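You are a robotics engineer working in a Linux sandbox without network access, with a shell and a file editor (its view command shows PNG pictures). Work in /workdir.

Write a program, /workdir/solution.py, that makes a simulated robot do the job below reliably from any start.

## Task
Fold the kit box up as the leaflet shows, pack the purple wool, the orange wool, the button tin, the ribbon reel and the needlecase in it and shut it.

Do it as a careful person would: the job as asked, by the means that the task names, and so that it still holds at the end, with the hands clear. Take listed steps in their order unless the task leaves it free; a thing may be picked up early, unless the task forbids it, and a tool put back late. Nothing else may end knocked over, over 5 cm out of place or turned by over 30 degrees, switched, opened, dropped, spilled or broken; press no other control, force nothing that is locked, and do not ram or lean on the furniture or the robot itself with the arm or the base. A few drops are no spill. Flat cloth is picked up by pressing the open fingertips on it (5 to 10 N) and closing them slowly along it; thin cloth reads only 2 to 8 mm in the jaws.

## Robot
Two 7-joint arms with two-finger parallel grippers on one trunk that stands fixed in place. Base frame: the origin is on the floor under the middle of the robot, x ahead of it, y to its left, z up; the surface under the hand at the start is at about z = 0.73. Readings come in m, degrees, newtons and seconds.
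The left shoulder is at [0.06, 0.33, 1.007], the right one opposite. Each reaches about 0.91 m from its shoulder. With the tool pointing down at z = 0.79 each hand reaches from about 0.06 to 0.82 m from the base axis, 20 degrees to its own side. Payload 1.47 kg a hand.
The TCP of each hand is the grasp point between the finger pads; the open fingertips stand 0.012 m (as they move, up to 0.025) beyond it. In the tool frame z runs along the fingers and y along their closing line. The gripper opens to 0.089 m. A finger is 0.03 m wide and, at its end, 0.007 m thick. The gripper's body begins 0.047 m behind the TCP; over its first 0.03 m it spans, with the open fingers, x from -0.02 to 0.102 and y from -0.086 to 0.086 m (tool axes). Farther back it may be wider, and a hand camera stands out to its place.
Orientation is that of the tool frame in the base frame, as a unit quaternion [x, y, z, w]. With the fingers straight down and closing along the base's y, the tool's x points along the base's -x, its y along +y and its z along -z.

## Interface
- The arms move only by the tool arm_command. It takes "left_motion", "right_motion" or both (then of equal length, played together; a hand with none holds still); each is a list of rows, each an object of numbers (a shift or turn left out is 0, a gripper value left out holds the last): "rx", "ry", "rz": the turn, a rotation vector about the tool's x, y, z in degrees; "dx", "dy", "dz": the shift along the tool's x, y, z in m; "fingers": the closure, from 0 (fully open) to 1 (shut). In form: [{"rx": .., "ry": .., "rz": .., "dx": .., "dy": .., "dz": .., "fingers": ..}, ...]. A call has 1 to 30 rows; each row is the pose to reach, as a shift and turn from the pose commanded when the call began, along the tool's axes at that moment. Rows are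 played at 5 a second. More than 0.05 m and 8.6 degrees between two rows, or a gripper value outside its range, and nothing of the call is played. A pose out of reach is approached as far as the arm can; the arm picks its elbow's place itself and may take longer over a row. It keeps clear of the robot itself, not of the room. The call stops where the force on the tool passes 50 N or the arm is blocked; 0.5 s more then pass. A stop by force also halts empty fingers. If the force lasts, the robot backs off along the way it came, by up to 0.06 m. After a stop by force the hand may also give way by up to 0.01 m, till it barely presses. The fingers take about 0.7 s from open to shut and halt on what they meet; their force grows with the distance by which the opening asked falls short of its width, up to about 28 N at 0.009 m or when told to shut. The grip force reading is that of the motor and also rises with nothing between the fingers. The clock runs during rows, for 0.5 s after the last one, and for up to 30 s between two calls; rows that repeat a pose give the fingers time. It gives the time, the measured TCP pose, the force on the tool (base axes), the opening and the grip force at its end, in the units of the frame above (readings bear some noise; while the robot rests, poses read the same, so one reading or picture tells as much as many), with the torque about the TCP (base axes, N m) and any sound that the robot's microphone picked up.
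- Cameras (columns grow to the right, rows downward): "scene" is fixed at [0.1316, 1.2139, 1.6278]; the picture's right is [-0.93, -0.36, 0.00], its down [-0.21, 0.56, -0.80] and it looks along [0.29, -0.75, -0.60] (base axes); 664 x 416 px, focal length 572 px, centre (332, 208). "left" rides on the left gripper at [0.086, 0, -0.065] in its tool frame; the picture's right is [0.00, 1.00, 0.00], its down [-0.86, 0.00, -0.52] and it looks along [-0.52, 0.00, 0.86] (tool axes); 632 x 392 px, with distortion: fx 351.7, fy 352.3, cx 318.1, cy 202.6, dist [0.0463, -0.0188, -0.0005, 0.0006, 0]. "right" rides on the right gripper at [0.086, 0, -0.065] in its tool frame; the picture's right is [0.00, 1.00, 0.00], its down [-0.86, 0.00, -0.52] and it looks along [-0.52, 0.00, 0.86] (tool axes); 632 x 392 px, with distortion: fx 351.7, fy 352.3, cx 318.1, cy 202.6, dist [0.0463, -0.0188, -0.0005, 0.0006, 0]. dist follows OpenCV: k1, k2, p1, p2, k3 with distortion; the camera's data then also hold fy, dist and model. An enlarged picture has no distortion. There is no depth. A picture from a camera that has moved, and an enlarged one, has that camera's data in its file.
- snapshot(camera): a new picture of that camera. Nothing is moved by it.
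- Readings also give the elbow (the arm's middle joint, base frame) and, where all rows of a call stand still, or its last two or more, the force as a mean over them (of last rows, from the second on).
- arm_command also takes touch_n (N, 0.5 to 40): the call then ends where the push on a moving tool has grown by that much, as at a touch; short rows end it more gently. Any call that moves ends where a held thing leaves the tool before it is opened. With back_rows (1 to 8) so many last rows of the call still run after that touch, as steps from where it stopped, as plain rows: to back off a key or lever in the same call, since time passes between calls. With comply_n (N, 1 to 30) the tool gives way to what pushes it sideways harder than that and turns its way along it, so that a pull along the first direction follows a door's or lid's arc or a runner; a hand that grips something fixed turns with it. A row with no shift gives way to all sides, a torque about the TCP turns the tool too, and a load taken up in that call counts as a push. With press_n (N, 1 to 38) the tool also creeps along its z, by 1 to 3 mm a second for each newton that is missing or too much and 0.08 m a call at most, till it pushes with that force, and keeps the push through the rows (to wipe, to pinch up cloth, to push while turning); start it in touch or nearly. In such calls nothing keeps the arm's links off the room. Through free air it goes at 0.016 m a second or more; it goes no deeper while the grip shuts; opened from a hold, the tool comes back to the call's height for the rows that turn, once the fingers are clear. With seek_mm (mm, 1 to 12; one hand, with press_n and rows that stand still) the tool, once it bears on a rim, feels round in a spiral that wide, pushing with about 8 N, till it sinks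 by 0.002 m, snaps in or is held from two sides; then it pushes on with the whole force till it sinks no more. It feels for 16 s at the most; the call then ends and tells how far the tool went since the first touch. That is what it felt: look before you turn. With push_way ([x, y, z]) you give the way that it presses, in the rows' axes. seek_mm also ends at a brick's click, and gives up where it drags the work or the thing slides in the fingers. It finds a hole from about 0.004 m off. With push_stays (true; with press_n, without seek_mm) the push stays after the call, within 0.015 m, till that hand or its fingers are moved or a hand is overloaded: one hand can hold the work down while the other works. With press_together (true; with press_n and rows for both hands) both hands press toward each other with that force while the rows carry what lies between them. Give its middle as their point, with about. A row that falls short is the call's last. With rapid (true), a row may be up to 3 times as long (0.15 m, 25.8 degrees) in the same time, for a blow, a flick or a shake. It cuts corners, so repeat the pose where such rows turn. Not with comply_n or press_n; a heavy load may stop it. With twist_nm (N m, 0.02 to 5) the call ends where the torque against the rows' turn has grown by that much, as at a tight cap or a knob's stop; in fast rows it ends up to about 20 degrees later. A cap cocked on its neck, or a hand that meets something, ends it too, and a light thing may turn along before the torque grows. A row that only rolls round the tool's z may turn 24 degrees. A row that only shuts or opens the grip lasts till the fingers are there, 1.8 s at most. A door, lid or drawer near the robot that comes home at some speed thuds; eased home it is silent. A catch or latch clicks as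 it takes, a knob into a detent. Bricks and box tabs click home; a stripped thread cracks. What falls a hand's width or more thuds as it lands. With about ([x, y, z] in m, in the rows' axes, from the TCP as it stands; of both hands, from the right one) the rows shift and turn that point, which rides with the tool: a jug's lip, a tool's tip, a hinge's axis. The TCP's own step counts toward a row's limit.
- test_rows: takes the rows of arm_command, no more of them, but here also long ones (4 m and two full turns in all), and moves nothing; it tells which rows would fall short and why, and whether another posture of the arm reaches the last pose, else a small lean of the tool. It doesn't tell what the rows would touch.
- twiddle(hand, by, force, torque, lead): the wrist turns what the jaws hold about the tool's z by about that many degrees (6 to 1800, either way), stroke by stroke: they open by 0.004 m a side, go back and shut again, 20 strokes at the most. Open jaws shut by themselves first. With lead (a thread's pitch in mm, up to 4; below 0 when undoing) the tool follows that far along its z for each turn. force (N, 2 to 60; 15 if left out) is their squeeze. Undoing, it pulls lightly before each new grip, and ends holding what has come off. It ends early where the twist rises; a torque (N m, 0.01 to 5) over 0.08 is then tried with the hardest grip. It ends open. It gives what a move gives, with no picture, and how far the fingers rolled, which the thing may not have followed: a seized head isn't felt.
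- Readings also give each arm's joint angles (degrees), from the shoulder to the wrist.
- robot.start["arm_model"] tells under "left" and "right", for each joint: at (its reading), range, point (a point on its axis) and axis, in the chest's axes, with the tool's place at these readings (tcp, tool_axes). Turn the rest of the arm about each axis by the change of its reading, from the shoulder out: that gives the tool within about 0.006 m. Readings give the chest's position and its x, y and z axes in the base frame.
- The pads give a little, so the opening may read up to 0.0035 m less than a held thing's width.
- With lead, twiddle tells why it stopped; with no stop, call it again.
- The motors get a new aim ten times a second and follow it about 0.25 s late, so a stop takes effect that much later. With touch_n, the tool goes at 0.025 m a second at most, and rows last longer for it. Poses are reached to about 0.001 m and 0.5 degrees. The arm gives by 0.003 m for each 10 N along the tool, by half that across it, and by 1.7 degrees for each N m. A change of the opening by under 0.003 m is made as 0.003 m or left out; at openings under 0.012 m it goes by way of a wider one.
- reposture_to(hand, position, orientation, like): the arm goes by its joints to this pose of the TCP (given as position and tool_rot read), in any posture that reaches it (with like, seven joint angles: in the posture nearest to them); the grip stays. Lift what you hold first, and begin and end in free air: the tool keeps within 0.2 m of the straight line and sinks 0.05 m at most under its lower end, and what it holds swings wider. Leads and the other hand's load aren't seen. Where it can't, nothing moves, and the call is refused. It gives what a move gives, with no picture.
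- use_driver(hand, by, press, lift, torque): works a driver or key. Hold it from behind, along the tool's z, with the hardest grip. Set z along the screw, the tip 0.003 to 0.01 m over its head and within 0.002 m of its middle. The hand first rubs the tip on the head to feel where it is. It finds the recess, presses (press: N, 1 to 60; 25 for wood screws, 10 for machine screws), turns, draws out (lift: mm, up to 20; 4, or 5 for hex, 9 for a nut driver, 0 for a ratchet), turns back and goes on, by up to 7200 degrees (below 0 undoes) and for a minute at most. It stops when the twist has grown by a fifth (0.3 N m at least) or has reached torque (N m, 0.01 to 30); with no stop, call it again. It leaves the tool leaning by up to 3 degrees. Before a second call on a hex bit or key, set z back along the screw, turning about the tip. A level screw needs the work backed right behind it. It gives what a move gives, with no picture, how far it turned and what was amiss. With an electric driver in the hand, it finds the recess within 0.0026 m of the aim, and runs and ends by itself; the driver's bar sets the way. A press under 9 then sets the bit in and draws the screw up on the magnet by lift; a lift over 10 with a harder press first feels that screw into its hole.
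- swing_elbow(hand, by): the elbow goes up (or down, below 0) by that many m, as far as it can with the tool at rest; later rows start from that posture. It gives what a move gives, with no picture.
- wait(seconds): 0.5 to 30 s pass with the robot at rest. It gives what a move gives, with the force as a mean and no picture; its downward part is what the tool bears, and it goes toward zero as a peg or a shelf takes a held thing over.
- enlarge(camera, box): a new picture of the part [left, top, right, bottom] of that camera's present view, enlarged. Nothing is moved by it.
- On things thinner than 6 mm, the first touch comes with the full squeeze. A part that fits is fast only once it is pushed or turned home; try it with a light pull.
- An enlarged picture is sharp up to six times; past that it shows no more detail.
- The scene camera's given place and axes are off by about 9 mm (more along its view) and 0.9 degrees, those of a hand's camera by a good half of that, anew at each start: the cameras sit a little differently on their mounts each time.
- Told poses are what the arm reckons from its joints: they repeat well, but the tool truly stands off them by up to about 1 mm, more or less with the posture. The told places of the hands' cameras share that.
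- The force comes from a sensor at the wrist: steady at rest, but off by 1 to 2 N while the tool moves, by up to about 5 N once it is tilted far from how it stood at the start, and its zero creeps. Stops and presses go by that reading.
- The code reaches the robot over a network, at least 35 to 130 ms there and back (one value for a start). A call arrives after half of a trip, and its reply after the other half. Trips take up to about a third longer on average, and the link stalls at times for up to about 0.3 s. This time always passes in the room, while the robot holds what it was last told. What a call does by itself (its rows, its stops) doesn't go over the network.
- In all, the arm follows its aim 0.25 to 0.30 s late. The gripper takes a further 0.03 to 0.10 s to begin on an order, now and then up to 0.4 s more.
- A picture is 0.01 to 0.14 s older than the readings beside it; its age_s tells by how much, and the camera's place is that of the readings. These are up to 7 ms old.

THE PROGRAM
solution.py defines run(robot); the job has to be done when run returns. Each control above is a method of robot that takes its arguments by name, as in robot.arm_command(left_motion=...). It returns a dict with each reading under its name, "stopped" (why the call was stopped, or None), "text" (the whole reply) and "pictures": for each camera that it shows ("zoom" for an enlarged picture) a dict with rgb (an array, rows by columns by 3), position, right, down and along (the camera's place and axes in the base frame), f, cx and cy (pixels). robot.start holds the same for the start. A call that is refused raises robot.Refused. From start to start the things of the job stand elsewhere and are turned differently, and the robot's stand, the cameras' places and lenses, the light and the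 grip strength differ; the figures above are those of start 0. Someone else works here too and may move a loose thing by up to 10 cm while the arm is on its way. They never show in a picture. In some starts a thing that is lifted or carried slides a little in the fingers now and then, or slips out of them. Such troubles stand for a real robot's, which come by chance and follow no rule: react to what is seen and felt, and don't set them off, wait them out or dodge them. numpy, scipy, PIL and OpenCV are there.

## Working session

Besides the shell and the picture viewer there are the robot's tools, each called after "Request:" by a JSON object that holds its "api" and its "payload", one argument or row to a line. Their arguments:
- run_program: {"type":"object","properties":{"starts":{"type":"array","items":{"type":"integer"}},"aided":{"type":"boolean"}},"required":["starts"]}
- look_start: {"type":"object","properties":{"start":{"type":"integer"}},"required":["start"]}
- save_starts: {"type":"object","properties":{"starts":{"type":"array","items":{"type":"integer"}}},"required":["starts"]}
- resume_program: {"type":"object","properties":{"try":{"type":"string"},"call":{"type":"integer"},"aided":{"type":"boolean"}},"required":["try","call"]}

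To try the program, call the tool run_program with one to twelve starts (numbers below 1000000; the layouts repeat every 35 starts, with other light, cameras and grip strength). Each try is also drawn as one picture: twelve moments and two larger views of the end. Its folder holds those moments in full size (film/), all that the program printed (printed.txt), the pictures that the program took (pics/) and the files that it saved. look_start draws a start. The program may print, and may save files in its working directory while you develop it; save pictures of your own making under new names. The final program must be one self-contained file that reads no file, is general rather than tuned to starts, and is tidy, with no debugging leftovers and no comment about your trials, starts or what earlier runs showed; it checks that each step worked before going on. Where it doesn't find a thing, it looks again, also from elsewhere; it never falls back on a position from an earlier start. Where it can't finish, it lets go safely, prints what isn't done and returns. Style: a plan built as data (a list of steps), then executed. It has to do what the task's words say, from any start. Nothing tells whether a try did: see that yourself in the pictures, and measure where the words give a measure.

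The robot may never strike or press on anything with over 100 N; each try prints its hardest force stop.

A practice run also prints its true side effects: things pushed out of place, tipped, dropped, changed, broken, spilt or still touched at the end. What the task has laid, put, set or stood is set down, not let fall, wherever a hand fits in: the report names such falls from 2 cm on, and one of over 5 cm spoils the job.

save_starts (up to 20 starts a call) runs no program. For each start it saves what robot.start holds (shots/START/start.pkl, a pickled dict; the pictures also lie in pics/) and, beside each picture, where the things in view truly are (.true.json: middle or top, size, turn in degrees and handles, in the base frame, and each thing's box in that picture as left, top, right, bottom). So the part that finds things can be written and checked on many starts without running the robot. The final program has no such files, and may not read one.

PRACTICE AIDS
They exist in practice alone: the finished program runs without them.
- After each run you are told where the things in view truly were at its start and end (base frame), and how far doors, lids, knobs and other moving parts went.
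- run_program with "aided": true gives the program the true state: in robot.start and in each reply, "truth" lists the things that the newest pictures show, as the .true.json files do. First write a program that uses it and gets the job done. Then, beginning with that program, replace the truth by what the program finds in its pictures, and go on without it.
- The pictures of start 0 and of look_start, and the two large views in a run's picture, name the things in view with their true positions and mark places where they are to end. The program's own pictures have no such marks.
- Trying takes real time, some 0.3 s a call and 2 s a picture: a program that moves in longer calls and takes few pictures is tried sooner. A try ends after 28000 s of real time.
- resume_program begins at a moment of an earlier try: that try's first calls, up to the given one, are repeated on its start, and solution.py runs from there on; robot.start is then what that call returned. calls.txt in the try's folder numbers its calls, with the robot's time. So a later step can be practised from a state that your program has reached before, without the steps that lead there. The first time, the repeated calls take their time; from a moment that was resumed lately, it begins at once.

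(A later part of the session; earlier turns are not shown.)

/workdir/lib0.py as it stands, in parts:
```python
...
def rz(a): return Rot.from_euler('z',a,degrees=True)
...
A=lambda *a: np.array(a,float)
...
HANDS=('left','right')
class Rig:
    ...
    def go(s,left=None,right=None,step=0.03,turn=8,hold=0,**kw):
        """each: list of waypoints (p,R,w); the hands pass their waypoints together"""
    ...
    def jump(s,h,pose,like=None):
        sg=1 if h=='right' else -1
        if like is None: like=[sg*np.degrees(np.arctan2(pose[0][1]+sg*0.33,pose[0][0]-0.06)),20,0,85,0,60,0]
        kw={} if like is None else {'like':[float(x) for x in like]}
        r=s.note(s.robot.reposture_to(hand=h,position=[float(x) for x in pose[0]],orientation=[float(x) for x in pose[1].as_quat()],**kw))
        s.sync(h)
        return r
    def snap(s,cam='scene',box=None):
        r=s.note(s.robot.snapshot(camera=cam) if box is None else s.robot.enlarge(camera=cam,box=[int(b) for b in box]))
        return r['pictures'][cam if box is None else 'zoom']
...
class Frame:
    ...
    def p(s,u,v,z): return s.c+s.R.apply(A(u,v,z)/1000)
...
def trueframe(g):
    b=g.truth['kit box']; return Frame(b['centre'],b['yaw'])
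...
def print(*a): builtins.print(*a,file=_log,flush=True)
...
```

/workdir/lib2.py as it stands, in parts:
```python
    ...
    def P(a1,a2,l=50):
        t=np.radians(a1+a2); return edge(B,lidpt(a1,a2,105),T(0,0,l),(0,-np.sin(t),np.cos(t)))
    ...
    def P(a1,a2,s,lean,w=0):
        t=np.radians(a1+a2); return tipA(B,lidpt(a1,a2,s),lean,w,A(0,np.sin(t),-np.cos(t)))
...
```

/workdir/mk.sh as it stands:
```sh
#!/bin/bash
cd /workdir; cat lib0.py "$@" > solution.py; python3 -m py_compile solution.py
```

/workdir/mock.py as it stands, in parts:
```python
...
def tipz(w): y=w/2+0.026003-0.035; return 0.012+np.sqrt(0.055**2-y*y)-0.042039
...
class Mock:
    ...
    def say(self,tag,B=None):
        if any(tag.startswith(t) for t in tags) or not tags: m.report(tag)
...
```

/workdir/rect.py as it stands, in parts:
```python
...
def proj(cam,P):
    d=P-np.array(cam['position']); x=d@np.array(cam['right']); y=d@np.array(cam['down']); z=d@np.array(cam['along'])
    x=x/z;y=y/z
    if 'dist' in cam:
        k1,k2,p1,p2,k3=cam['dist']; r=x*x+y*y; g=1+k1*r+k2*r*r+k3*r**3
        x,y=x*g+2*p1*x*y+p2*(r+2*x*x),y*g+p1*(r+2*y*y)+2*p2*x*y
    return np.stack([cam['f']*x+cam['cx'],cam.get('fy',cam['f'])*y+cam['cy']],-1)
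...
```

View /workdir/runs/046_start8/film.png

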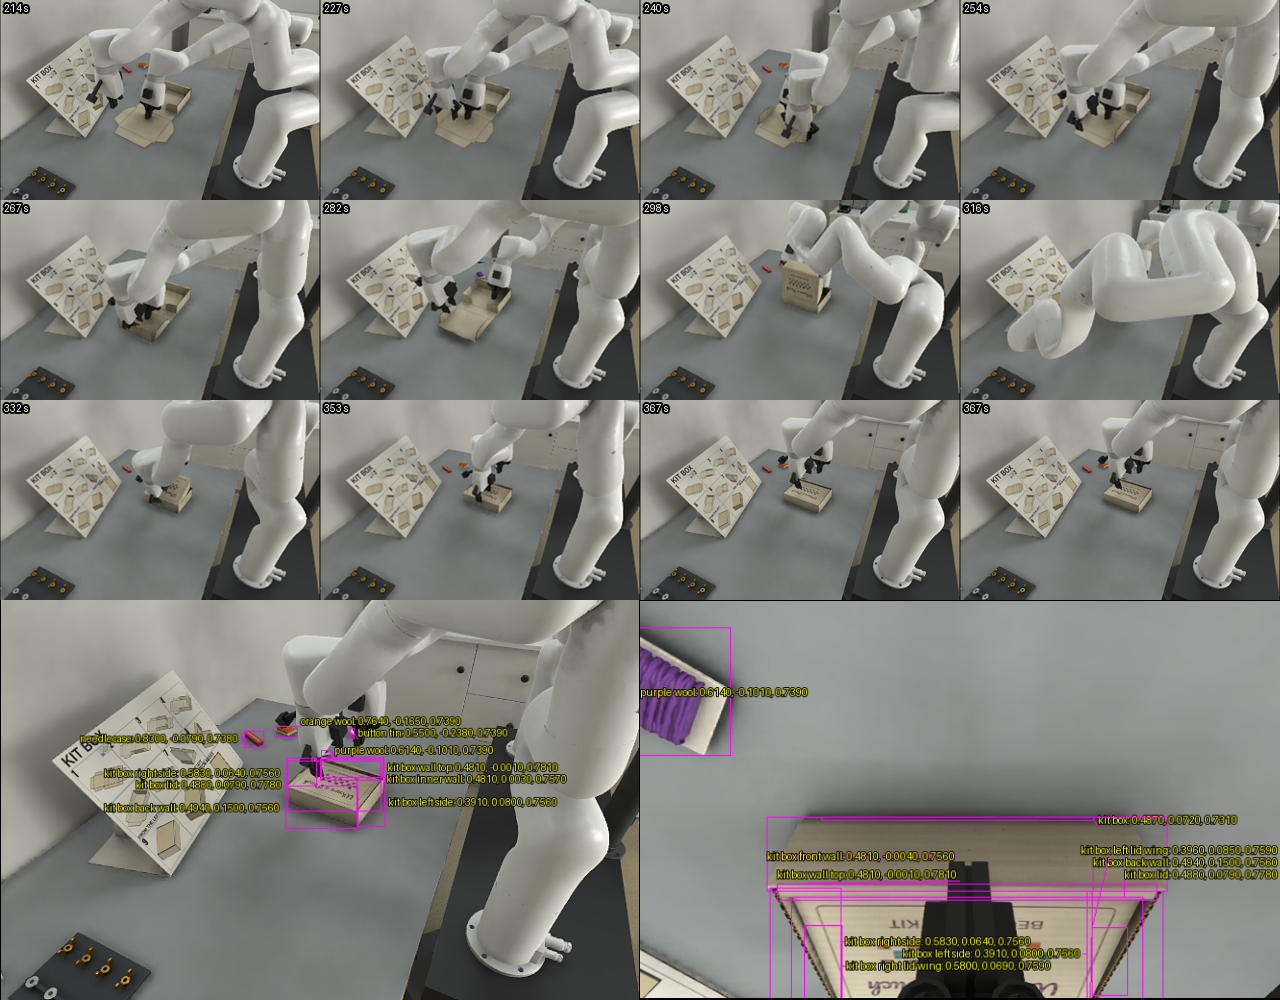

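```bash
cd /workdir && ls; cat geo.py rect.py mock.py; python3 - <<'EOF'
import json,glob
for n in (0,8,20):
    for c in ('scene','left','right'):
        t=json.load(open(f'shots/{n}/pics/000_{c}.true.json'))
        if c=='scene': print(json.dumps(t)[:1500])
EOF
```

```text
__pycache__
e1.py
e2.py
geo.py
last.sh
lib0.py
lib1.py
lib2.py
mk.sh
mock.py
mont.py
pics
rect.py
runs
shots
solution.py
start0
import json,numpy as np,glob,collections
acc=collections.defaultdict(list); leaf=[]
for s in range(35):
    T={}
    for f in glob.glob(f'shots/{s}/pics/*.true.json'):
        for t in json.load(open(f))['things']: T[t['name']]=t
    b=T['kit box']; c=np.array(b['centre']); y=np.radians(b['yaw'])
    # refine yaw with left/right or front/back pivots
    R=np.array([[np.cos(y),np.sin(y),0],[-np.sin(y),np.cos(y),0],[0,0,1]])
    for n,t in T.items():
        if 'moves' in t:
            acc[n].append(np.r_[R@(t['centre']-c),R@(t['pivot']-c),R@t['axis'],R@(t['handles'][0]-c) if 'handles' in t else [0,0,0]])
        elif n=='kit box inside': acc[n].append(np.r_[R@(t['top']-c),np.zeros(9)])
    print(s,b['centre'],b['yaw'],[ (n,T[n].get('centre'),T[n].get('size'),T[n].get('yaw')) for n in T if 'kit' not in n and n not in('purple wool','orange wool','button tin','ribbon reel','needlecase')], [T[n]['size'] for n in('purple wool','orange wool','button tin','ribbon reel','needlecase')] if s<3 else '')
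np.set_printoptions(precision=1,suppress=True,linewidth=200)
for n,a in acc.items(): print(f'{n:28s}',len(a),np.mean(a,0)*1000)
import json,numpy as np,cv2
def proj(cam,P):
    d=P-np.array(cam['position']); x=d@np.array(cam['right']); y=d@np.array(cam['down']); z=d@np.array(cam['along'])
    x=x/z;y=y/z
    if 'dist' in cam:
        k1,k2,p1,p2,k3=cam['dist']; r=x*x+y*y; g=1+k1*r+k2*r*r+k3*r**3
        x,y=x*g+2*p1*x*y+p2*(r+2*x*x),y*g+p1*(r+2*y*y)+2*p2*x*y
    return np.stack([cam['f']*x+cam['cx'],cam.get('fy',cam['f'])*y+cam['cy']],-1)
if __name__=='__main__':
    d='runs/004_start6/pics/'
    c=np.array([0.567,0.165]);y=np.radians(125)
    sc=3000
    u,v=np.meshgrid(np.arange(-0.17,0.17,1/sc),np.arange(0.33,-0.2,-1/sc))
    P=np.stack([c[0]+u*np.cos(y)-v*np.sin(y),c[1]+u*np.sin(y)+v*np.cos(y),u*0+0.733],-1)
    out=np.zeros(u.shape+(3,));W=np.zeros(u.shape)
    for n in ['012_zoom','013_zoom','014_zoom','015_zoom']:
        cam=json.load(open(d+n+'.json')); im=cv2.imread(d+n+'.png'); q=proj(cam,P).astype(np.float32)-0.5
        w=cv2.remap(np.ones(im.shape[:2],np.float32),q[...,0],q[...,1],1)
        out+=cv2.remap(im,q[...,0],q[...,1],cv2.INTER_LINEAR); W+=w
    out=(out/np.maximum(W,1e-3)[...,None]).clip(0,255).astype(np.uint8)
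    for a in range(-160,170,20):
        x=int((a/1000+0.17)*sc); cv2.line(out,(x,0),(x,12),(0,0,255),1); cv2.putText(out,str(a),(x-12,26),0,0.4,(0,255,255),1)
    for a in range(-200,330,20):
        x=int((0.33-a/1000)*sc); cv2.line(out,(0,x),(12,x),(0,0,255),1); cv2.putText(out,str(a),(14,x+4),0,0.4,(0,255,255),1)
    cv2.imwrite('pics/rect.png',out)
    g=out.astype(float); m=((g[...,2]-g[...,0])>5).astype(np.uint8)
    m=cv2.morphologyEx(m,cv2.MORPH_OPEN,np.ones((3,3)))
    cs,_=cv2.findContours(m,cv2.RETR_LIST,cv2.CHAIN_APPROX_NONE)
    for cc in sorted(cs,key=cv2.contourArea)[::-1][:3]:
        p=cv2.approxPolyDP(cc,2.0,True)[:,0]
        print([(round(x/3-170,1),round(330-yy/3,1)) for x,yy in p.tolist()])
"""kinematic stand-in for the robot: reach, joint limits, clearance between the arms"""
import pickle,sys,numpy as np,runpy,os
from scipy.spatial.transform import Rotation as Rot
from scipy.spatial import cKDTree
S=pickle.load(open('/workdir/shots/8/start.pkl','rb'))
CH=np.array([0,0,1.007])
def rod(a,t):
    K=np.array([[0,-a[2],a[1]],[a[2],0,-a[0]],[-a[1],a[0],0]]); return np.eye(3)+np.sin(t)*K+(1-np.cos(t))*K@K
class Arm:
    def __init__(s,h):
        m=S['arm_model'][h]; s.q0=np.radians(m['at']); s.lim=np.radians(m['range']); s.P=np.array(m['point'])+CH; s.A=np.array(m['axis']); s.A/=np.linalg.norm(s.A,axis=1)[:,None]
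        s.t=np.array(m['tcp'])+CH; s.R=Rot.from_matrix(np.array(m['tool_axes']).T).as_matrix(); s.q=s.q0.copy()
    def fk(s,q):
        R=np.eye(3); t=np.zeros(3); P=[];A=[]
        for i in range(7):
            P.append(R@s.P[i]+t); A.append(R@s.A[i]); r=rod(s.A[i],q[i]-s.q0[i]); t=t+R@(s.P[i]-r@s.P[i]); R=R@r
        return R@s.t+t,R@s.R,np.array(P),np.array(A)
    def ik(s,p,R,q=None,n=40):
        q=(s.q if q is None else q).copy()
        for k in range(n):
            t,M,P,A=s.fk(q); e=np.r_[p-t,0.3*Rot.from_matrix(R@M.T).as_rotvec()]
            if np.linalg.norm(e)<1e-4 and k>1: break
            J=np.vstack([np.cross(A,t-P).T,0.3*A.T]); Ji=J.T@np.linalg.inv(J@J.T+2e-5*np.eye(6))
            d=Ji@e+(np.eye(7)-Ji@J)@(np.array([0,0,-0.1*q[2],0,-0.03*q[4],0,0]))*(k<3)
            d*=min(1,0.3/np.abs(d).max()); q=np.clip(q+d,s.lim[:,0],s.lim[:,1])
        return q,np.linalg.norm(e)
def tipz(w): y=w/2+0.026003-0.035; return 0.012+np.sqrt(0.055**2-y*y)-0.042039
def box(x0,x1,y0,y1,z0,z1,d=12):
    g=lambda a,b: np.linspace(a,b,max(2,int(abs(b-a)/d)+1))
    return np.stack(np.meshgrid(g(x0,x1),g(y0,y1),g(z0,z1)),-1).reshape(-1,3)/1000
def shape(w):
    t=tipz(w)*1000; w=w*1000; out=[]
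    for sg in (1,-1):
        for dz in (0,12,24,36,48): out.append(box(-15,15,sg*w/2,sg*(w/2+7+0.42*dz),t-dz,t-dz))
    k=max(52,w/2+42)
    out+=[box(-20,20,-k,k,-77,-40),box(20,102,-45,45,-95,-47),box(-38,38,-52,52,-160,-77)]
    return np.vstack(out)
class Mock:
    class Refused(Exception): pass
    def __init__(s,truth):
        s.arm={h:Arm(h) for h in('left','right')}; s.cmd={h:a.fk(a.q)[:2] for h,a in s.arm.items()}; s.w={h:0.0885 for h in s.arm}; s.t=0; s.truth=truth; s.n=0
        s.start=dict(s.reply(),pictures=S['pictures'],arm_model=S['arm_model']); s.worst={}
    def reply(s,stopped=None):
        r=dict(stopped=stopped,text='',time_s=s.t,truth=s.truth,pictures={})
        for h,a in s.arm.items():
            p,R=s.cmd[h]; r.update({h+'_position':p.tolist(),h+'_tool_rot':Rot.from_matrix(R).as_quat().tolist(),h+'_contact_force':[0,0,0],h+'_moment':[0,0,0],h+'_opening':s.w[h],h+'_finger_force':0,h+'_joint angles':np.degrees(a.q).tolist()})
        return r
    def body(s,h):
        a=s.arm[h]; t,M,P,A=a.fk(a.q); pts=shape(s.w[h])@M.T+t; rad=np.zeros(len(pts))
        for u,v,r in ((t-0.18*M[:,2],t-0.26*M[:,2],0.045),(t-0.25*M[:,2],P[5],0.05),(P[5],P[3],0.05),(P[3],P[0],0.06)):
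            l=np.linspace(u,v,10); pts=np.vstack([pts,l]); rad=np.r_[rad,[r]*10]
        return pts,rad
    def check(s,err):
        (a,ra),(b,rb)=s.body('left'),s.body('right')
        d=np.linalg.norm(a[:,None]-b[None],axis=2)-ra[:,None]-rb[None]
        w=s.worst; w['gap']=min(w.get('gap',9),d.min())
        for h,pts,rad in (('left',a,ra),('right',b,rb)):
            ar=s.arm[h]; P=ar.fk(ar.q)[2]; m=np.degrees(np.minimum(ar.q-ar.lim[:,0],ar.lim[:,1]-ar.q)); k=h[0]
            w[k+'reach']=max(w.get(k+'reach',0),np.linalg.norm(P[5]-P[0])); w[k+'err']=max(w.get(k+'err',0),err.get(h,0))
            if m.min()<w.get(k+'lim',(999,))[0]: w[k+'lim']=(m.min(),int(m.argmin())+1)
            w[k+'low']=min(w.get(k+'low',9),(pts[:,2]-rad)[len(pts)-len(shape(0)[150:])-40:].min()-0.73)
    def report(s,tag):
        w=s.worst; s.worst={}
        if not w: return
        o=f"{tag:22s} t={s.t:4.0f} gap {w['gap']*1000:4.0f}"
        for k in 'lr': o+=f" | {k} reach {w[k+'reach']*1000:3.0f} j{w[k+'lim'][1]} {w[k+'lim'][0]:3.0f} low {w[k+'low']*1000:3.0f}"+(f" ERR {w[k+'err']*1000:.0f}" if w[k+'err']>0.001 else '')
        sys.stdout.write(o+'\n')
    def arm_command(s,left_motion=None,right_motion=None,**kw):
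        M={h:m for h,m in(('left',left_motion),('right',right_motion)) if m}; c0=dict(s.cmd); n=len(list(M.values())[0]); stop=None; assert n<=30
        for i in range(n):
            err={}
            for h,m in M.items():
                r=m[i]; p0,R0=c0[h]; p=p0+R0@[r.get(k,0) for k in('dx','dy','dz')]; R=R0@Rot.from_rotvec([r.get(k,0) for k in('rx','ry','rz')],degrees=True).as_matrix()
                if 'fingers' in r: s.w[h]=max(0,0.0889*(1-r['fingers'])-0.0004)
                if 'touch_n' in kw:
                    low=(shape(s.w[h])@R.T+p)[:,2].min()
                    if low<0.730: p=p+[0,0,0.730-low]; stop='touch'
                s.cmd[h]=(p,R); a=s.arm[h]; a.q,err[h]=a.ik(p,R)
            s.t+=0.2
            if i%2 or i==n-1 or stop: s.check(err)
            if stop: break
        s.t+=0.6; return s.reply(stop)
    def reposture_to(s,hand,position,orientation,like=None):
        a=s.arm[hand]; p=np.array(position); R=Rot.from_quat(orientation).as_matrix(); best=None
        for j7 in (-150,-50,50,150):
            q=a.q0.copy(); q[6]=np.radians(j7); q[0]=a.A[0][2]*np.arctan2(p[1]-a.P[0][1],p[0]-a.P[0][0]); q[[2,4]]=0; q,e=a.ik(p,R,q,100)
            c=e*1e3+abs(q[2])+abs(q[4])
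            if best is None or c<best[2]: best=(q,e,c)
        a.q=best[0]; s.cmd[hand]=(p,R); s.t+=3; s.check({hand:best[1]}); return s.reply()
    def wait(s,seconds): s.t+=seconds; return s.reply()
    def snapshot(s,camera): return dict(s.reply(),pictures={camera:S['pictures'][camera]})
    def enlarge(s,camera,box): return dict(s.reply(),pictures={'zoom':S['pictures'][camera]})
if __name__=='__main__':
    x,y,yaw=map(float,sys.argv[1:4]); tags=sys.argv[4:]
    os.makedirs('/tmp/mock',exist_ok=True); os.chdir('/tmp/mock')
    m=Mock([dict(name='kit box',centre=[x,y,0.731],yaw=yaw,tilt=0)])
    G=runpy.run_path('/workdir/solution.py')
    def say(self,tag,B=None):
        if any(tag.startswith(t) for t in tags) or not tags: m.report(tag)
    G['Rig'].say=say
    G['run'](m); m.report('end')
{"time_s": 0.0, "things": [{"name": "kit box", "centre": [0.49, 0.285, 0.731], "size": [0.193, 0.153, 0.003], "yaw": -51.0, "tilt": 0, "foot_top_z": [0.73, 0.733], "box": [287, 229, 375, 297]}, {"name": "purple wool", "centre": [0.818, -0.112, 0.739], "size": [0.062, 0.042, 0.018], "yaw": 170.0, "tilt": 0, "foot_top_z": [0.73, 0.748], "box": [262, 143, 287, 156]}, {"name": "kit box inside", "top": [0.492, 0.286, 0.733], "size": [0.166, 0.116], "yaw": -51.0}, {"name": "orange wool", "centre": [0.544, 0.045, 0.739], "size": [0.062, 0.042, 0.018], "yaw": -166.0, "tilt": 0, "foot_top_z": [0.73, 0.748], "box": [330, 191, 355, 203]}, {"name": "button tin", "centre": [0.778, 0.006, 0.739], "size": [0.047, 0.047, 0.018], "yaw": -100.0, "tilt": 0, "foot_top_z": [0.73, 0.748], "box": [261, 165, 278, 179]}, {"name": "ribbon reel", "centre": [0.631, 0.019, 0.738], "size": [0.05, 0.05, 0.017], "yaw": 132.0, "tilt": 0, "foot_top_z": [0.73, 0.747], "box": [307, 178, 325, 193]}, {"name": "needlecase",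 "centre": [0.426, 0.045, 0.738], "size": [0.08, 0.022, 0.016], "yaw": -86.0, "tilt": 0, "foot_top_z": [0.73, 0.746], "box": [378, 196, 393, 219]}, {"name": "kit box front wall", "centre": [0.411, 0.221, 0.731], "moves": "turns", "axis": [-0.63, 0.78, 0.0], "pivot": [0.431, 0.237, 0.731], "now": -0.0, "shut_open": [90.0, 0.0], "box": [347, 225, 396, 282]}, {"name": "kit box wall top", "centre": [0.39, 0.204, 0.731], "moves": "turns", "axis": [-0.63, 0.78, 0.0], "pivot": [0.392, 0.206, 0.731], "n
{"time_s": 0.0, "things": [{"name": "kit box", "centre": [0.447, 0.132, 0.731], "size": [0.193, 0.153, 0.003], "yaw": 24.0, "tilt": 0, "foot_top_z": [0.73, 0.733], "box": [309, 202, 399, 247]}, {"name": "purple wool", "centre": [0.614, -0.101, 0.739], "size": [0.062, 0.042, 0.018], "yaw": 137.0, "tilt": 0, "foot_top_z": [0.73, 0.748], "box": [321, 149, 343, 164]}, {"name": "kit box inside", "top": [0.446, 0.134, 0.733], "size": [0.166, 0.116], "yaw": 24.0}, {"name": "orange wool", "centre": [0.764, -0.165, 0.739], "size": [0.062, 0.042, 0.018], "yaw": -13.0, "tilt": 0, "foot_top_z": [0.73, 0.748], "box": [285, 129, 309, 142]}, {"name": "button tin", "centre": [0.55, -0.238, 0.739], "size": [0.047, 0.047, 0.018], "yaw": 137.0, "tilt": 0, "foot_top_z": [0.73, 0.748], "box": [363, 132, 379, 145]}, {"name": "ribbon reel", "centre": [0.687, -0.264, 0.738], "size": [0.05, 0.05, 0.017], "yaw": 145.0, "tilt": 0, "foot_top_z": [0.73, 0.747], "box": [325, 120, 341, 133]}, {"name": "needlecase", "centre": [0.83, -0.079, 0.738], "size": [0.08, 0.022, 0.016], "yaw": 155.0, "tilt": 0, "foot_top_z": [0.73, 0.746], "box": [253, 136, 273, 153]}, {"name": "kit box front wall", "centre": [0.488, 0.039, 0.731], "moves": "turns", "axis": [-0.92, -0.4, 0.0], "pivot": [0.478, 0.062, 0.731], "now": -0.0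, "shut_open": [90.0, 0.0], "box": [314, 190, 394, 203]}, {"name": "kit box wall top", "centre": [0.499, 0.014, 0.731], "moves": "turns", "axis": [-0.92, -0.4, 0.0], "pivot": [0.497, 0.017, 0.731], "n
{"time_s": 0.0, "things": [{"name": "kit box", "centre": [0.628, 0.161, 0.731], "size": [0.193, 0.153, 0.003], "yaw": 56.0, "tilt": 0, "foot_top_z": [0.73, 0.733], "box": [266, 214, 381, 292]}, {"name": "purple wool", "centre": [0.451, -0.138, 0.739], "size": [0.062, 0.042, 0.018], "yaw": -108.0, "tilt": 0, "foot_top_z": [0.73, 0.748], "box": [404, 173, 427, 190]}, {"name": "kit box inside", "top": [0.626, 0.162, 0.733], "size": [0.166, 0.116], "yaw": 56.0}, {"name": "orange wool", "centre": [0.589, -0.12, 0.739], "size": [0.062, 0.042, 0.018], "yaw": 56.0, "tilt": 0, "foot_top_z": [0.73, 0.748], "box": [348, 171, 375, 187]}, {"name": "button tin", "centre": [0.703, -0.13, 0.739], "size": [0.047, 0.047, 0.018], "yaw": -83.0, "tilt": 0, "foot_top_z": [0.73, 0.748], "box": [311, 165, 329, 179]}, {"name": "ribbon reel", "centre": [0.821, -0.106, 0.738], "size": [0.05, 0.05, 0.017], "yaw": 2.0, "tilt": 0, "foot_top_z": [0.73, 0.747], "box": [265, 165, 284, 180]}, {"name": "needlecase", "centre": [0.722, -0.263, 0.738], "size": [0.08, 0.022, 0.016], "yaw": -174.0, "tilt": 0, "foot_top_z": [0.73, 0.746], "box": [310, 144, 338, 153]}, {"name": "kit box left back ear", "centre": [0.477, 0.117, 0.731], "handles": [[0.465, 0.136, 0.731]], "moves": "turns", "axis": [0.56, 0.83, 0.0], "pivot": [0.499, 0.101, 0.731], "now": 0.0, "shut_open": [90.0, 0.0], "box": [381, 235, 412, 257]}, {"name": "kit box left lid wing", "centre": [0.4, 0.181, 0.731], "handles": [[0.382, 0.175, 0.731]], "move
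```

```bash
cd /workdir && cat > lay.py <<'EOF'
import json,glob,pickle,numpy as np,cv2
from rect import proj
NAMES=('purple wool','orange wool','button tin','ribbon reel','needlecase')
def truth(s):
    T={}
    for f in glob.glob(f'/workdir/shots/{s}/pics/*.true.json'):
        for t in json.load(open(f))['things']: T[t['name']]=t
    return T
half=[(0,-178.5),(93,-178.5),(93,-126),(98,-126),(133,-130),(145,-110),(145,110),(133,130),(98,130),(133,177),(133,246),(93,262),(86,269),(75,309),(0,309)]
OUT=np.array(half+[(-u,v) for u,v in half[::-1]])/1000
def place(c,y,P=OUT):
    y=np.radians(y); return np.array(c[:2])+P@np.array([[np.cos(y),np.sin(y)],[-np.sin(y),np.cos(y)]])
if __name__=='__main__':
    sc=230; X0,X1,Y0,Y1=0.1,1.1,-0.55,0.75
    tiles=[]
    for s in range(35):
        cam=json.load(open(f'shots/{s}/pics/000_scene.json')); im=cv2.imread(f'shots/{s}/pics/000_scene.png')
        y,x=np.meshgrid(np.arange(Y1,Y0,-1/sc),np.arange(X1,X0,-1/sc))
        q=proj(cam,np.stack([x,y,x*0+0.73],-1)).astype(np.float32)
        t=cv2.remap(im,q[...,0],q[...,1],1)
        px=lambda P: np.int32(np.stack([(Y1-P[...,1])*sc,(X1-P[...,0])*sc],-1))
        T=truth(s); b=T['kit box']
        cv2.polylines(t,[px(place(b['centre'],b['yaw']))],True,(0,0,255),1)
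        cv2.polylines(t,[px(place((0.48,0.12),-5))],True,(0,255,0),1)
        for n in NAMES: cv2.circle(t,px(np.array(T[n]['centre'])).tolist(),7,(255,0,0),1)
        cv2.putText(t,f"{s} {b['yaw']:.0f}",(2,14),0,0.5,(0,255,255),1)
        tiles.append(t)
    tiles.append(tiles[0]*0)
    cv2.imwrite('pics/m.png',np.vstack([np.hstack(tiles[i:i+6]) for i in range(0,36,6)]))
    for s in range(35):
        T=truth(s); b=T['kit box']; print(s,b['centre'],int(b['yaw']),b['size'][:2],' '.join(f"{T[n]['centre'][0]:.2f},{T[n]['centre'][1]:.2f}" for n in NAMES))
EOF
python3 lay.py
```

```text
0 [0.49, 0.285, 0.731] -51 [0.193, 0.153] 0.82,-0.11 0.54,0.04 0.78,0.01 0.63,0.02 0.43,0.04
1 [0.582, 0.168, 0.731] -1 [0.193, 0.153] 0.72,-0.17 0.59,-0.18 0.70,-0.08 0.86,-0.07 0.44,-0.03
2 [0.525, 0.236, 0.731] 50 [0.193, 0.153] 0.47,-0.05 0.58,0.00 0.75,-0.18 0.71,-0.01 0.86,-0.06
3 [0.485, 0.256, 0.731] 55 [0.193, 0.153] 0.55,-0.11 0.58,0.03 0.41,0.03 0.76,-0.02 0.49,0.01
4 [0.577, 0.223, 0.731] 38 [0.193, 0.153] 0.56,-0.04 0.49,-0.12 0.88,-0.09 0.68,-0.06 0.73,-0.20
5 [0.647, 0.176, 0.731] 84 [0.193, 0.153] 0.59,-0.06 0.47,-0.07 0.69,-0.10 0.81,-0.19 0.70,-0.18
6 [0.567, 0.165, 0.731] 125 [0.193, 0.153] 0.82,-0.20 0.57,-0.25 0.56,-0.09 0.70,-0.17 0.72,-0.06
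7 [0.593, 0.212, 0.731] 26 [0.193, 0.153] 0.71,-0.20 0.54,-0.16 0.80,-0.07 0.67,-0.05 0.80,0.01
8 [0.447, 0.132, 0.731] 24 [0.193, 0.153] 0.61,-0.10 0.76,-0.17 0.55,-0.24 0.69,-0.26 0.83,-0.08
9 [0.513, 0.261, 0.731] 50 [0.193, 0.153] 0.44,0.00 0.81,-0.09 0.43,-0.08 0.65,-0.07 0.54,-0.14
10 [0.537, 0.155, 0.731] 118 [0.193, 0.153] 0.64,-0.04 0.73,-0.18 0.52,-0.19 0.72,-0.04 0.87,-0.13
11 [0.6, 0.235, 0.731] 82 [0.193, 0.153] 0.63,-0.18 0.76,-0.01 0.62,-0.07 0.75,-0.15 0.46,-0.05
12 [0.512, 0.186, 0.731] -18 [0.193, 0.153] 0.44,-0.11 0.70,0.02 0.85,-0.05 0.74,-0.10 0.67,-0.20
13 [0.515, 0.256, 0.731] 13 [0.193, 0.153] 0.45,-0.05 0.61,-0.12 0.73,-0.12 0.56,0.01 0.81,-0.03
14 [0.566, 0.161, 0.731] -26 [0.193, 0.153] 0.46,-0.08 0.62,-0.23 0.54,-0.13 0.75,-0.09 0.84,-0.15
15 [0.485, 0.183, 0.731] -42 [0.193, 0.153] 0.60,-0.04 0.69,-0.11 0.54,-0.18 0.80,-0.06 0.43,-0.14
16 [0.57, 0.187, 0.731] 30 [0.193, 0.153] 0.53,-0.09 0.80,-0.26 0.71,-0.09 0.61,-0.20 0.87,-0.18
17 [0.545, 0.271, 0.731] 17 [0.193, 0.153] 0.48,-0.05 0.71,0.02 0.61,-0.05 0.49,0.04 0.81,-0.05
18 [0.557, 0.284, 0.731] 57 [0.193, 0.153] 0.48,0.05 0.57,0.01 0.66,-0.07 0.75,-0.00 0.60,-0.15
19 [0.526, 0.259, 0.731] 8 [0.193, 0.153] 0.47,-0.00 0.84,0.01 0.60,-0.07 0.81,-0.08 0.49,-0.11
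20 [0.628, 0.161, 0.731] 56 [0.193, 0.153] 0.45,-0.14 0.59,-0.12 0.70,-0.13 0.82,-0.11 0.72,-0.26
21 [0.438, 0.22, 0.731] 23 [0.193, 0.153] 0.81,0.01 0.67,-0.01 0.70,-0.10 0.60,-0.14 0.49,-0.14
22 [0.61, 0.131, 0.731] -2 [0.193, 0.153] 0.82,-0.22 0.52,-0.16 0.61,-0.15 0.64,-0.26 0.42,-0.06
23 [0.534, 0.175, 0.731] 84 [0.193, 0.153] 0.83,-0.18 0.49,-0.12 0.75,-0.19 0.67,-0.16 0.58,-0.13
24 [0.486, 0.215, 0.731] -10 [0.193, 0.153] 0.71,-0.07 0.74,0.07 0.60,0.03 0.55,-0.14 0.46,-0.10
25 [0.501, 0.248, 0.731] 19 [0.193, 0.153] 0.45,-0.02 0.71,0.03 0.54,-0.05 0.63,-0.07 0.81,-0.04
26 [0.583, 0.168, 0.731] 15 [0.193, 0.153] 0.57,-0.18 0.48,-0.07 0.80,-0.01 0.71,-0.04 0.80,-0.10
27 [0.579, 0.219, 0.731] 31 [0.193, 0.153] 0.55,-0.05 0.62,-0.20 0.40,0.02 0.70,-0.05 0.61,-0.11
28 [0.594, 0.217, 0.731] 13 [0.193, 0.153] 0.62,-0.24 0.50,-0.06 0.52,-0.18 0.72,-0.18 0.81,-0.18
29 [0.629, 0.279, 0.731] 50 [0.193, 0.153] 0.61,0.05 0.53,-0.01 0.66,-0.11 0.77,-0.02 0.68,-0.03
30 [0.628, 0.341, 0.731] 18 [0.193, 0.153] 0.49,0.12 0.67,0.03 0.54,-0.00 0.79,0.03 0.70,-0.06
31 [0.542, 0.173, 0.731] -9 [0.193, 0.153] 0.66,-0.23 0.56,-0.10 0.71,-0.14 0.90,-0.16 0.41,-0.14
32 [0.505, 0.195, 0.731] 65 [0.193, 0.153] 0.51,-0.11 0.69,-0.15 0.81,-0.12 0.74,0.04 0.49,-0.20
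33 [0.571, 0.225, 0.731] 9 [0.193, 0.153] 0.68,-0.17 0.65,-0.02 0.60,-0.18 0.89,-0.07 0.45,0.02
34 [0.585, 0.143, 0.731] 19 [0.193, 0.153] 0.65,-0.20 0.50,-0.12 0.75,-0.15 0.59,-0.12 0.81,-0.00
```

View /workdir/pics/m.png

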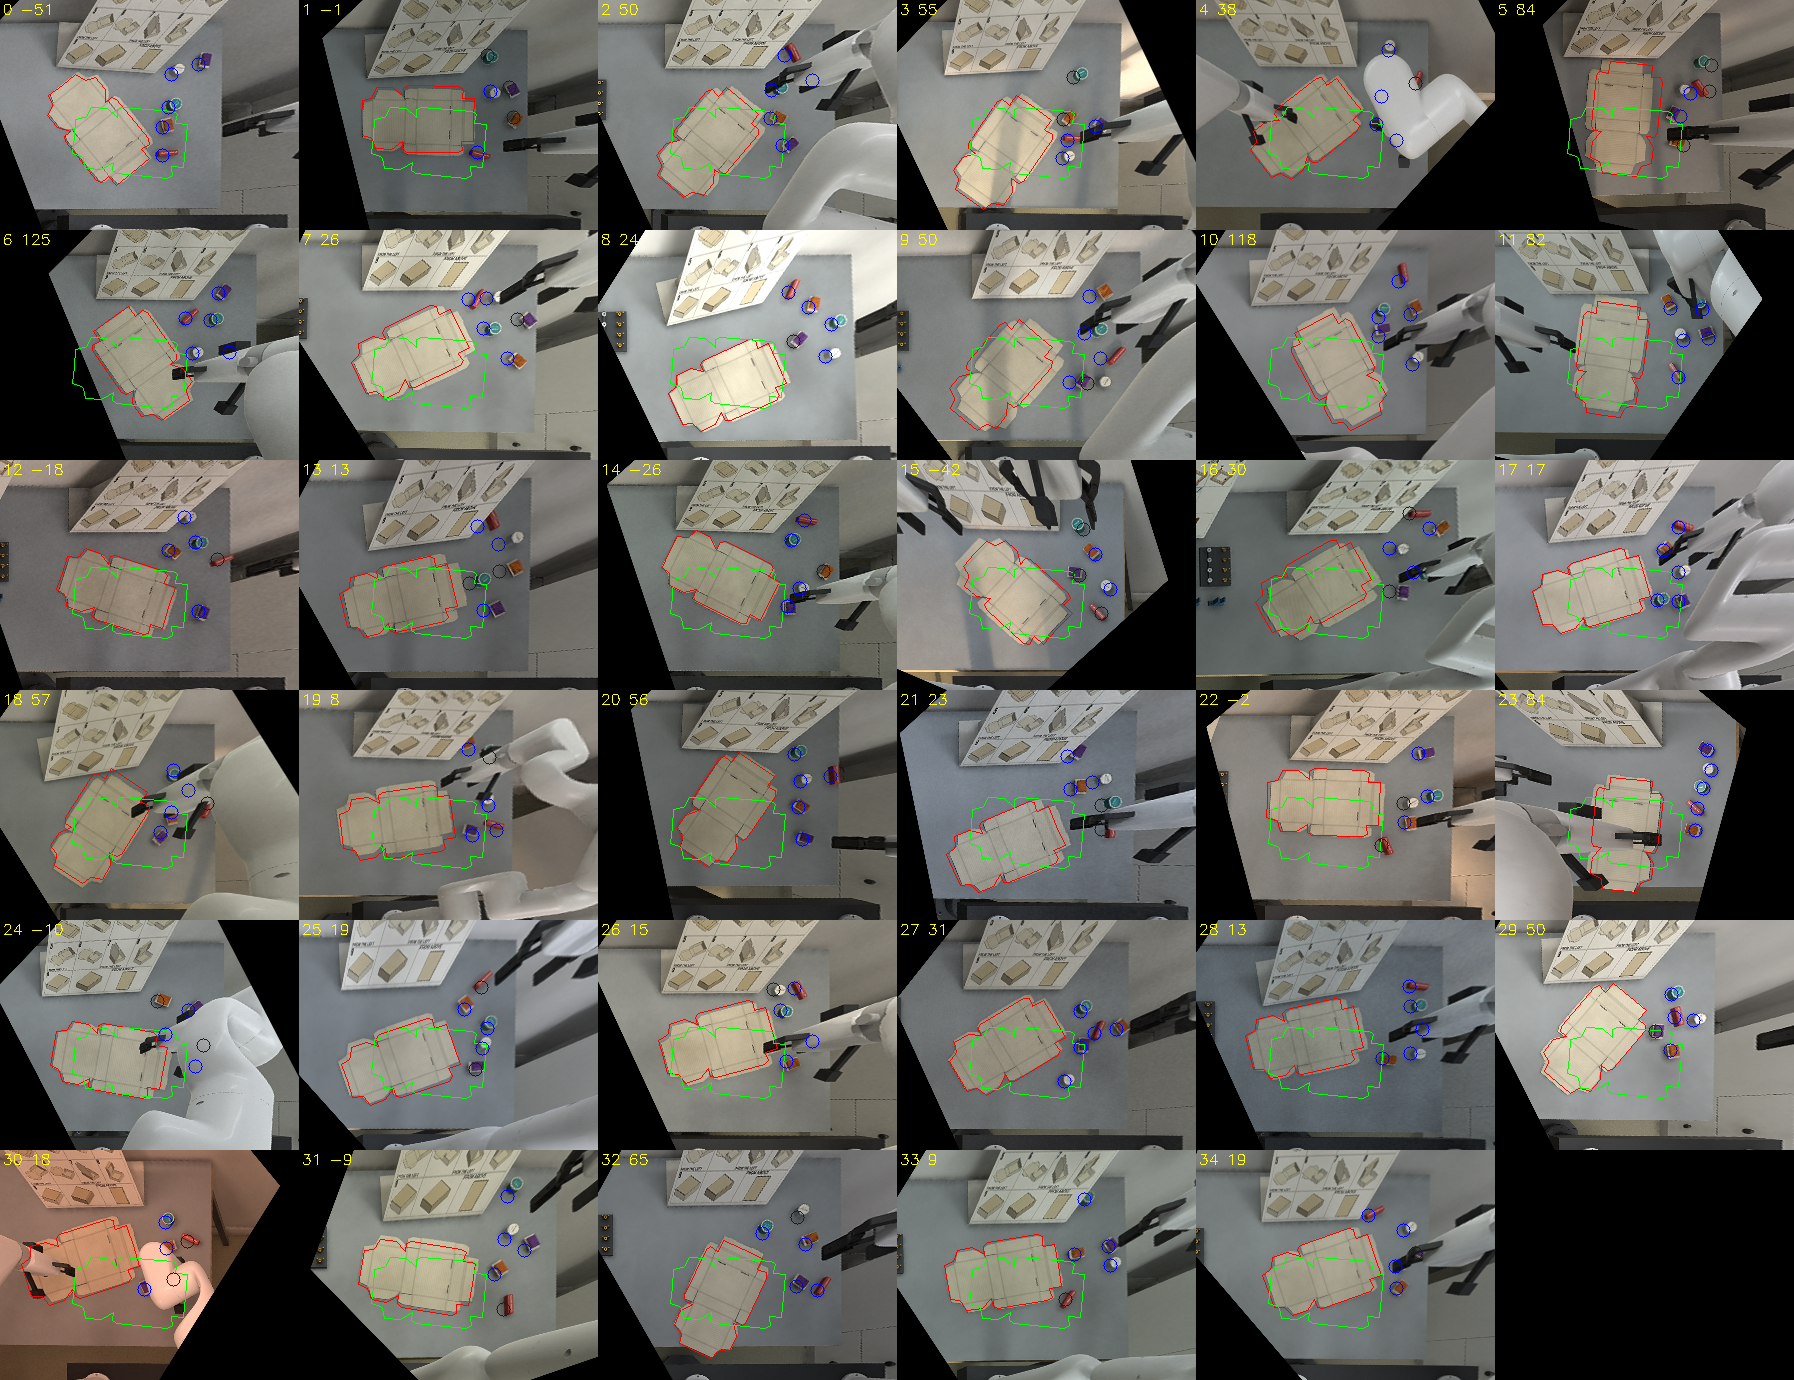

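```bash
cd /workdir && cat > e3.py <<'EOF'
SH={'left':A(0.06,0.33,1.007),'right':A(0.06,-0.33,1.007)}
NAMES=('purple wool','orange wool','button tin','ribbon reel','needlecase')
def TT(az,lean):
    a=np.radians(az); return T(az,-lean*np.cos(a),-lean*np.sin(a))
def view(P,R,d,aim=25):
    a=np.radians(aim); return (A(*P)-R.apply(d*A(-np.sin(a),0,np.cos(a))+A(0.086,0,-0.065)),R,0.0885)
def dump(g,tag):
    json.dump(list(g.cur.values()),open(f'truth_{tag}.json','w'))
def s_survey(g):
    g.go(**{h:(g.cmd[h][0],g.cmd[h][1],0.0885) for h in HANDS})
    g.jump('right',view((0.63,-0.08,0.73),TT(80,25),0.5)); g.say('sr')
    g.jump('left',view((0.53,0.23,0.73),TT(0,25),0.52)); g.say('sl')
    g.snap('left'); dump(g,'a'); g.snap('right'); dump(g,'b')
    for n in NAMES:
        if n not in g.truth: continue
        P=A(*g.truth[n]['centre']); d=P-SH['right']; az=np.degrees(np.arctan2(d[1],d[0]))
        lean=np.clip((np.hypot(d[0],d[1])-0.62)*220,0,45)
        R=TT(az,lean)
        g.go(right=(P-R.apply([0,0,0.11]),R,0.0885),step=0.045,hold=1); g.snap('right'); g.say('item')
    g.go(right=view((0.5,-0.08,0.73),TT(40,25),0.3),step=0.045)
GOAL=Frame((0.47,0.19),0)
def s_drag2(g):
    for k in range(3):
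        g.snap('left')
        B=trueframe(g); C=GOAL
        if np.linalg.norm(B.c-C.c)<0.012 and abs(B.yaw-C.yaw)<3: break
        s=1 if (B.yaw+C.yaw)/2>0 else -1
        uv={'left':(121*s,102),'right':(-121*s,-102)}
        def F(t):
            yaw=B.yaw+(C.yaw-B.yaw)*t; tt=min(1,t*1.5); m=B.p(0,64,0)*(1-tt)+C.p(0,64,0)*tt
            return Frame(m-rz(yaw).apply([0,0.064,0]),yaw)
        R={}
        for h in HANDS:
            d=F(0.3).p(*uv[h],0)-SH[h]; R[h]=TT(np.degrees(np.arctan2(d[1],d[0])),25 if h=='right' else 15)
        at=lambda t,h,z: (F(t).p(*uv[h],z)-R[h].apply(A(-0.015,0,tipz(0))),R[h],0)
        g.go(**{h:[at(0,h,100),at(0,h,10)] for h in HANDS},step=0.04)
        g.go(**{h:at(0,h,-2) for h in HANDS},step=0.003); g.say('press',B)
        n=int(max(np.linalg.norm(C.c-B.c)/0.015,abs(C.yaw-B.yaw)/5))+1
        g.go(**{h:[at(t,h,-2) for t in np.linspace(0,1,n+1)[1:]] for h in HANDS},hold=1); g.say('dragged',C)
        g.go(**{h:[at(1,h,6),at(1,h,60)] for h in HANDS},step=0.02); g.say('up',C)
        if type(g.robot).__name__=='Mock': g.robot.truth[0].update(centre=list(C.c),yaw=C.yaw)
        g.go(left=view(C.p(0,64,0),TT(0,25),0.36),right=view((0.45,-0.15,0.73),TT(40,25),0.3),step=0.045,hold=1)
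def s_cal(g):
    B=trueframe(g)
    for az,l,d in ((0,25,0.36),(-90,20,0.3),(90,0,0.33)):
        g.go(left=view(B.p(0,64,0),TT(az,l),d),step=0.045,hold=2); g.snap('left'); g.say('cal')
    dump(g,'c')
    g.go(left=view((0.4,0.5,0.73),TT(0,0),0.33),step=0.045)
    for az,l,d in ((0,25,0.36),(90,30,0.3)):
        g.go(right=view(B.p(0,20,0),TT(az,l),d),step=0.045,hold=2); g.snap('right'); g.say('cal')
    dump(g,'d')
STAGES=[s_survey,s_drag2,s_cal]; FROM=0
EOF
./mk.sh lib1.py e3.py; python3 mock.py 0.567 0.165 125; python3 mock.py 0.49 0.285 -51 press drag;  python3 mock.py 0.647 0.176 84 press drag; python3 mock.py 0.628 0.341 18 press drag
```

```text
sr                     t=   4 gap  154 | l reach 455 j7  25 low 217 | r reach 586 j7  37 low 217
sl                     t=   7 gap  224 | l reach 429 j4  60 low 217 | r reach 586 j4  77 low 217
press                  t=  13 gap  104 | l reach 429 j4  23 low  59 | r reach 634 j4  35 low  54
dragged                t=  19 gap  130 | l reach 405 j4  25 low  59 | r reach 616 j4  43 low  54
up                     t=  21 gap  146 | l reach 404 j4  55 low  85 | r reach 348 j4  42 low  80
cal                    t=  24 gap  161 | l reach 350 j4  26 low 170 | r reach 302 j4  24 low 149
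cal                    t=  27 gap  278 | l reach 377 j4  26 low 217 | r reach 255 j4  24 low 217
cal                    t=  33 gap  302 | l reach 392 j4  41 low 217 | r reach 255 j4  24 low 217
cal                    t=  39 gap  118 | l reach 407 j4  51 low 217 | r reach 561 j4  24 low 217
cal                    t=  42 gap  135 | l reach 407 j4  55 low 217 | r reach 526 j4  70 low 217
press                  t=  13 gap  154 | l reach 455 j7  25 low  59 | r reach 586 j4  35 low  54
dragged                t=  16 gap  174 | l reach 279 j4  13 low  59 | r reach 510 j4  65 low  54
end                    t=  39 gap   24 | l reach 414 j4  13 low  85 | r reach 563 j4  22 low  80
press                  t=  13 gap  154 | l reach 455 j7  25 low  59 | r reach 606 j4  35 low  54
dragged                t=  17 gap  142 | l reach 405 j4  48 low  59 | r reach 561 j4  43 low  54
end                    t=  40 gap  119 | l reach 446 j7   0 low  85 ERR 789 | r reach 561 j4  24 low  80
press                  t=  14 gap  142 | l reach 543 j7  25 low  59 | r reach 586 j4  35 low  54
dragged                t=  17 gap  145 | l reach 509 j4  54 low  59 | r reach 513 j4  41 low  54
end                    t=  40 gap  119 | l reach 446 j7   0 low  85 ERR 789 | r reach 562 j4  21 low  80
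```

```bash
cd /workdir && python3 - <<'EOF'
s=open('e3.py').read()
s=s.replace("for az,l,d in ((0,25,0.36),(-90,20,0.3),(90,0,0.33)):","for az,l,d in ((-90,20,0.3),(0,25,0.36),(90,0,0.33)):")
s=s.replace("view((0.45,-0.15,0.73),TT(40,25),0.3)","view((0.52,-0.15,0.73),TT(20,10),0.3)")
open('e3.py','w').write(s)
EOF
./mk.sh lib1.py e3.py; python3 mock.py 0.647 0.176 84 press drag
```

```text
press                  t=  13 gap  154 | l reach 455 j7  25 low  59 | r reach 606 j4  35 low  54
dragged                t=  17 gap  142 | l reach 405 j4  48 low  59 | r reach 561 j4  43 low  54
end                    t=  40 gap  117 | l reach 407 j4  26 low  85 | r reach 561 j4  40 low  80
```

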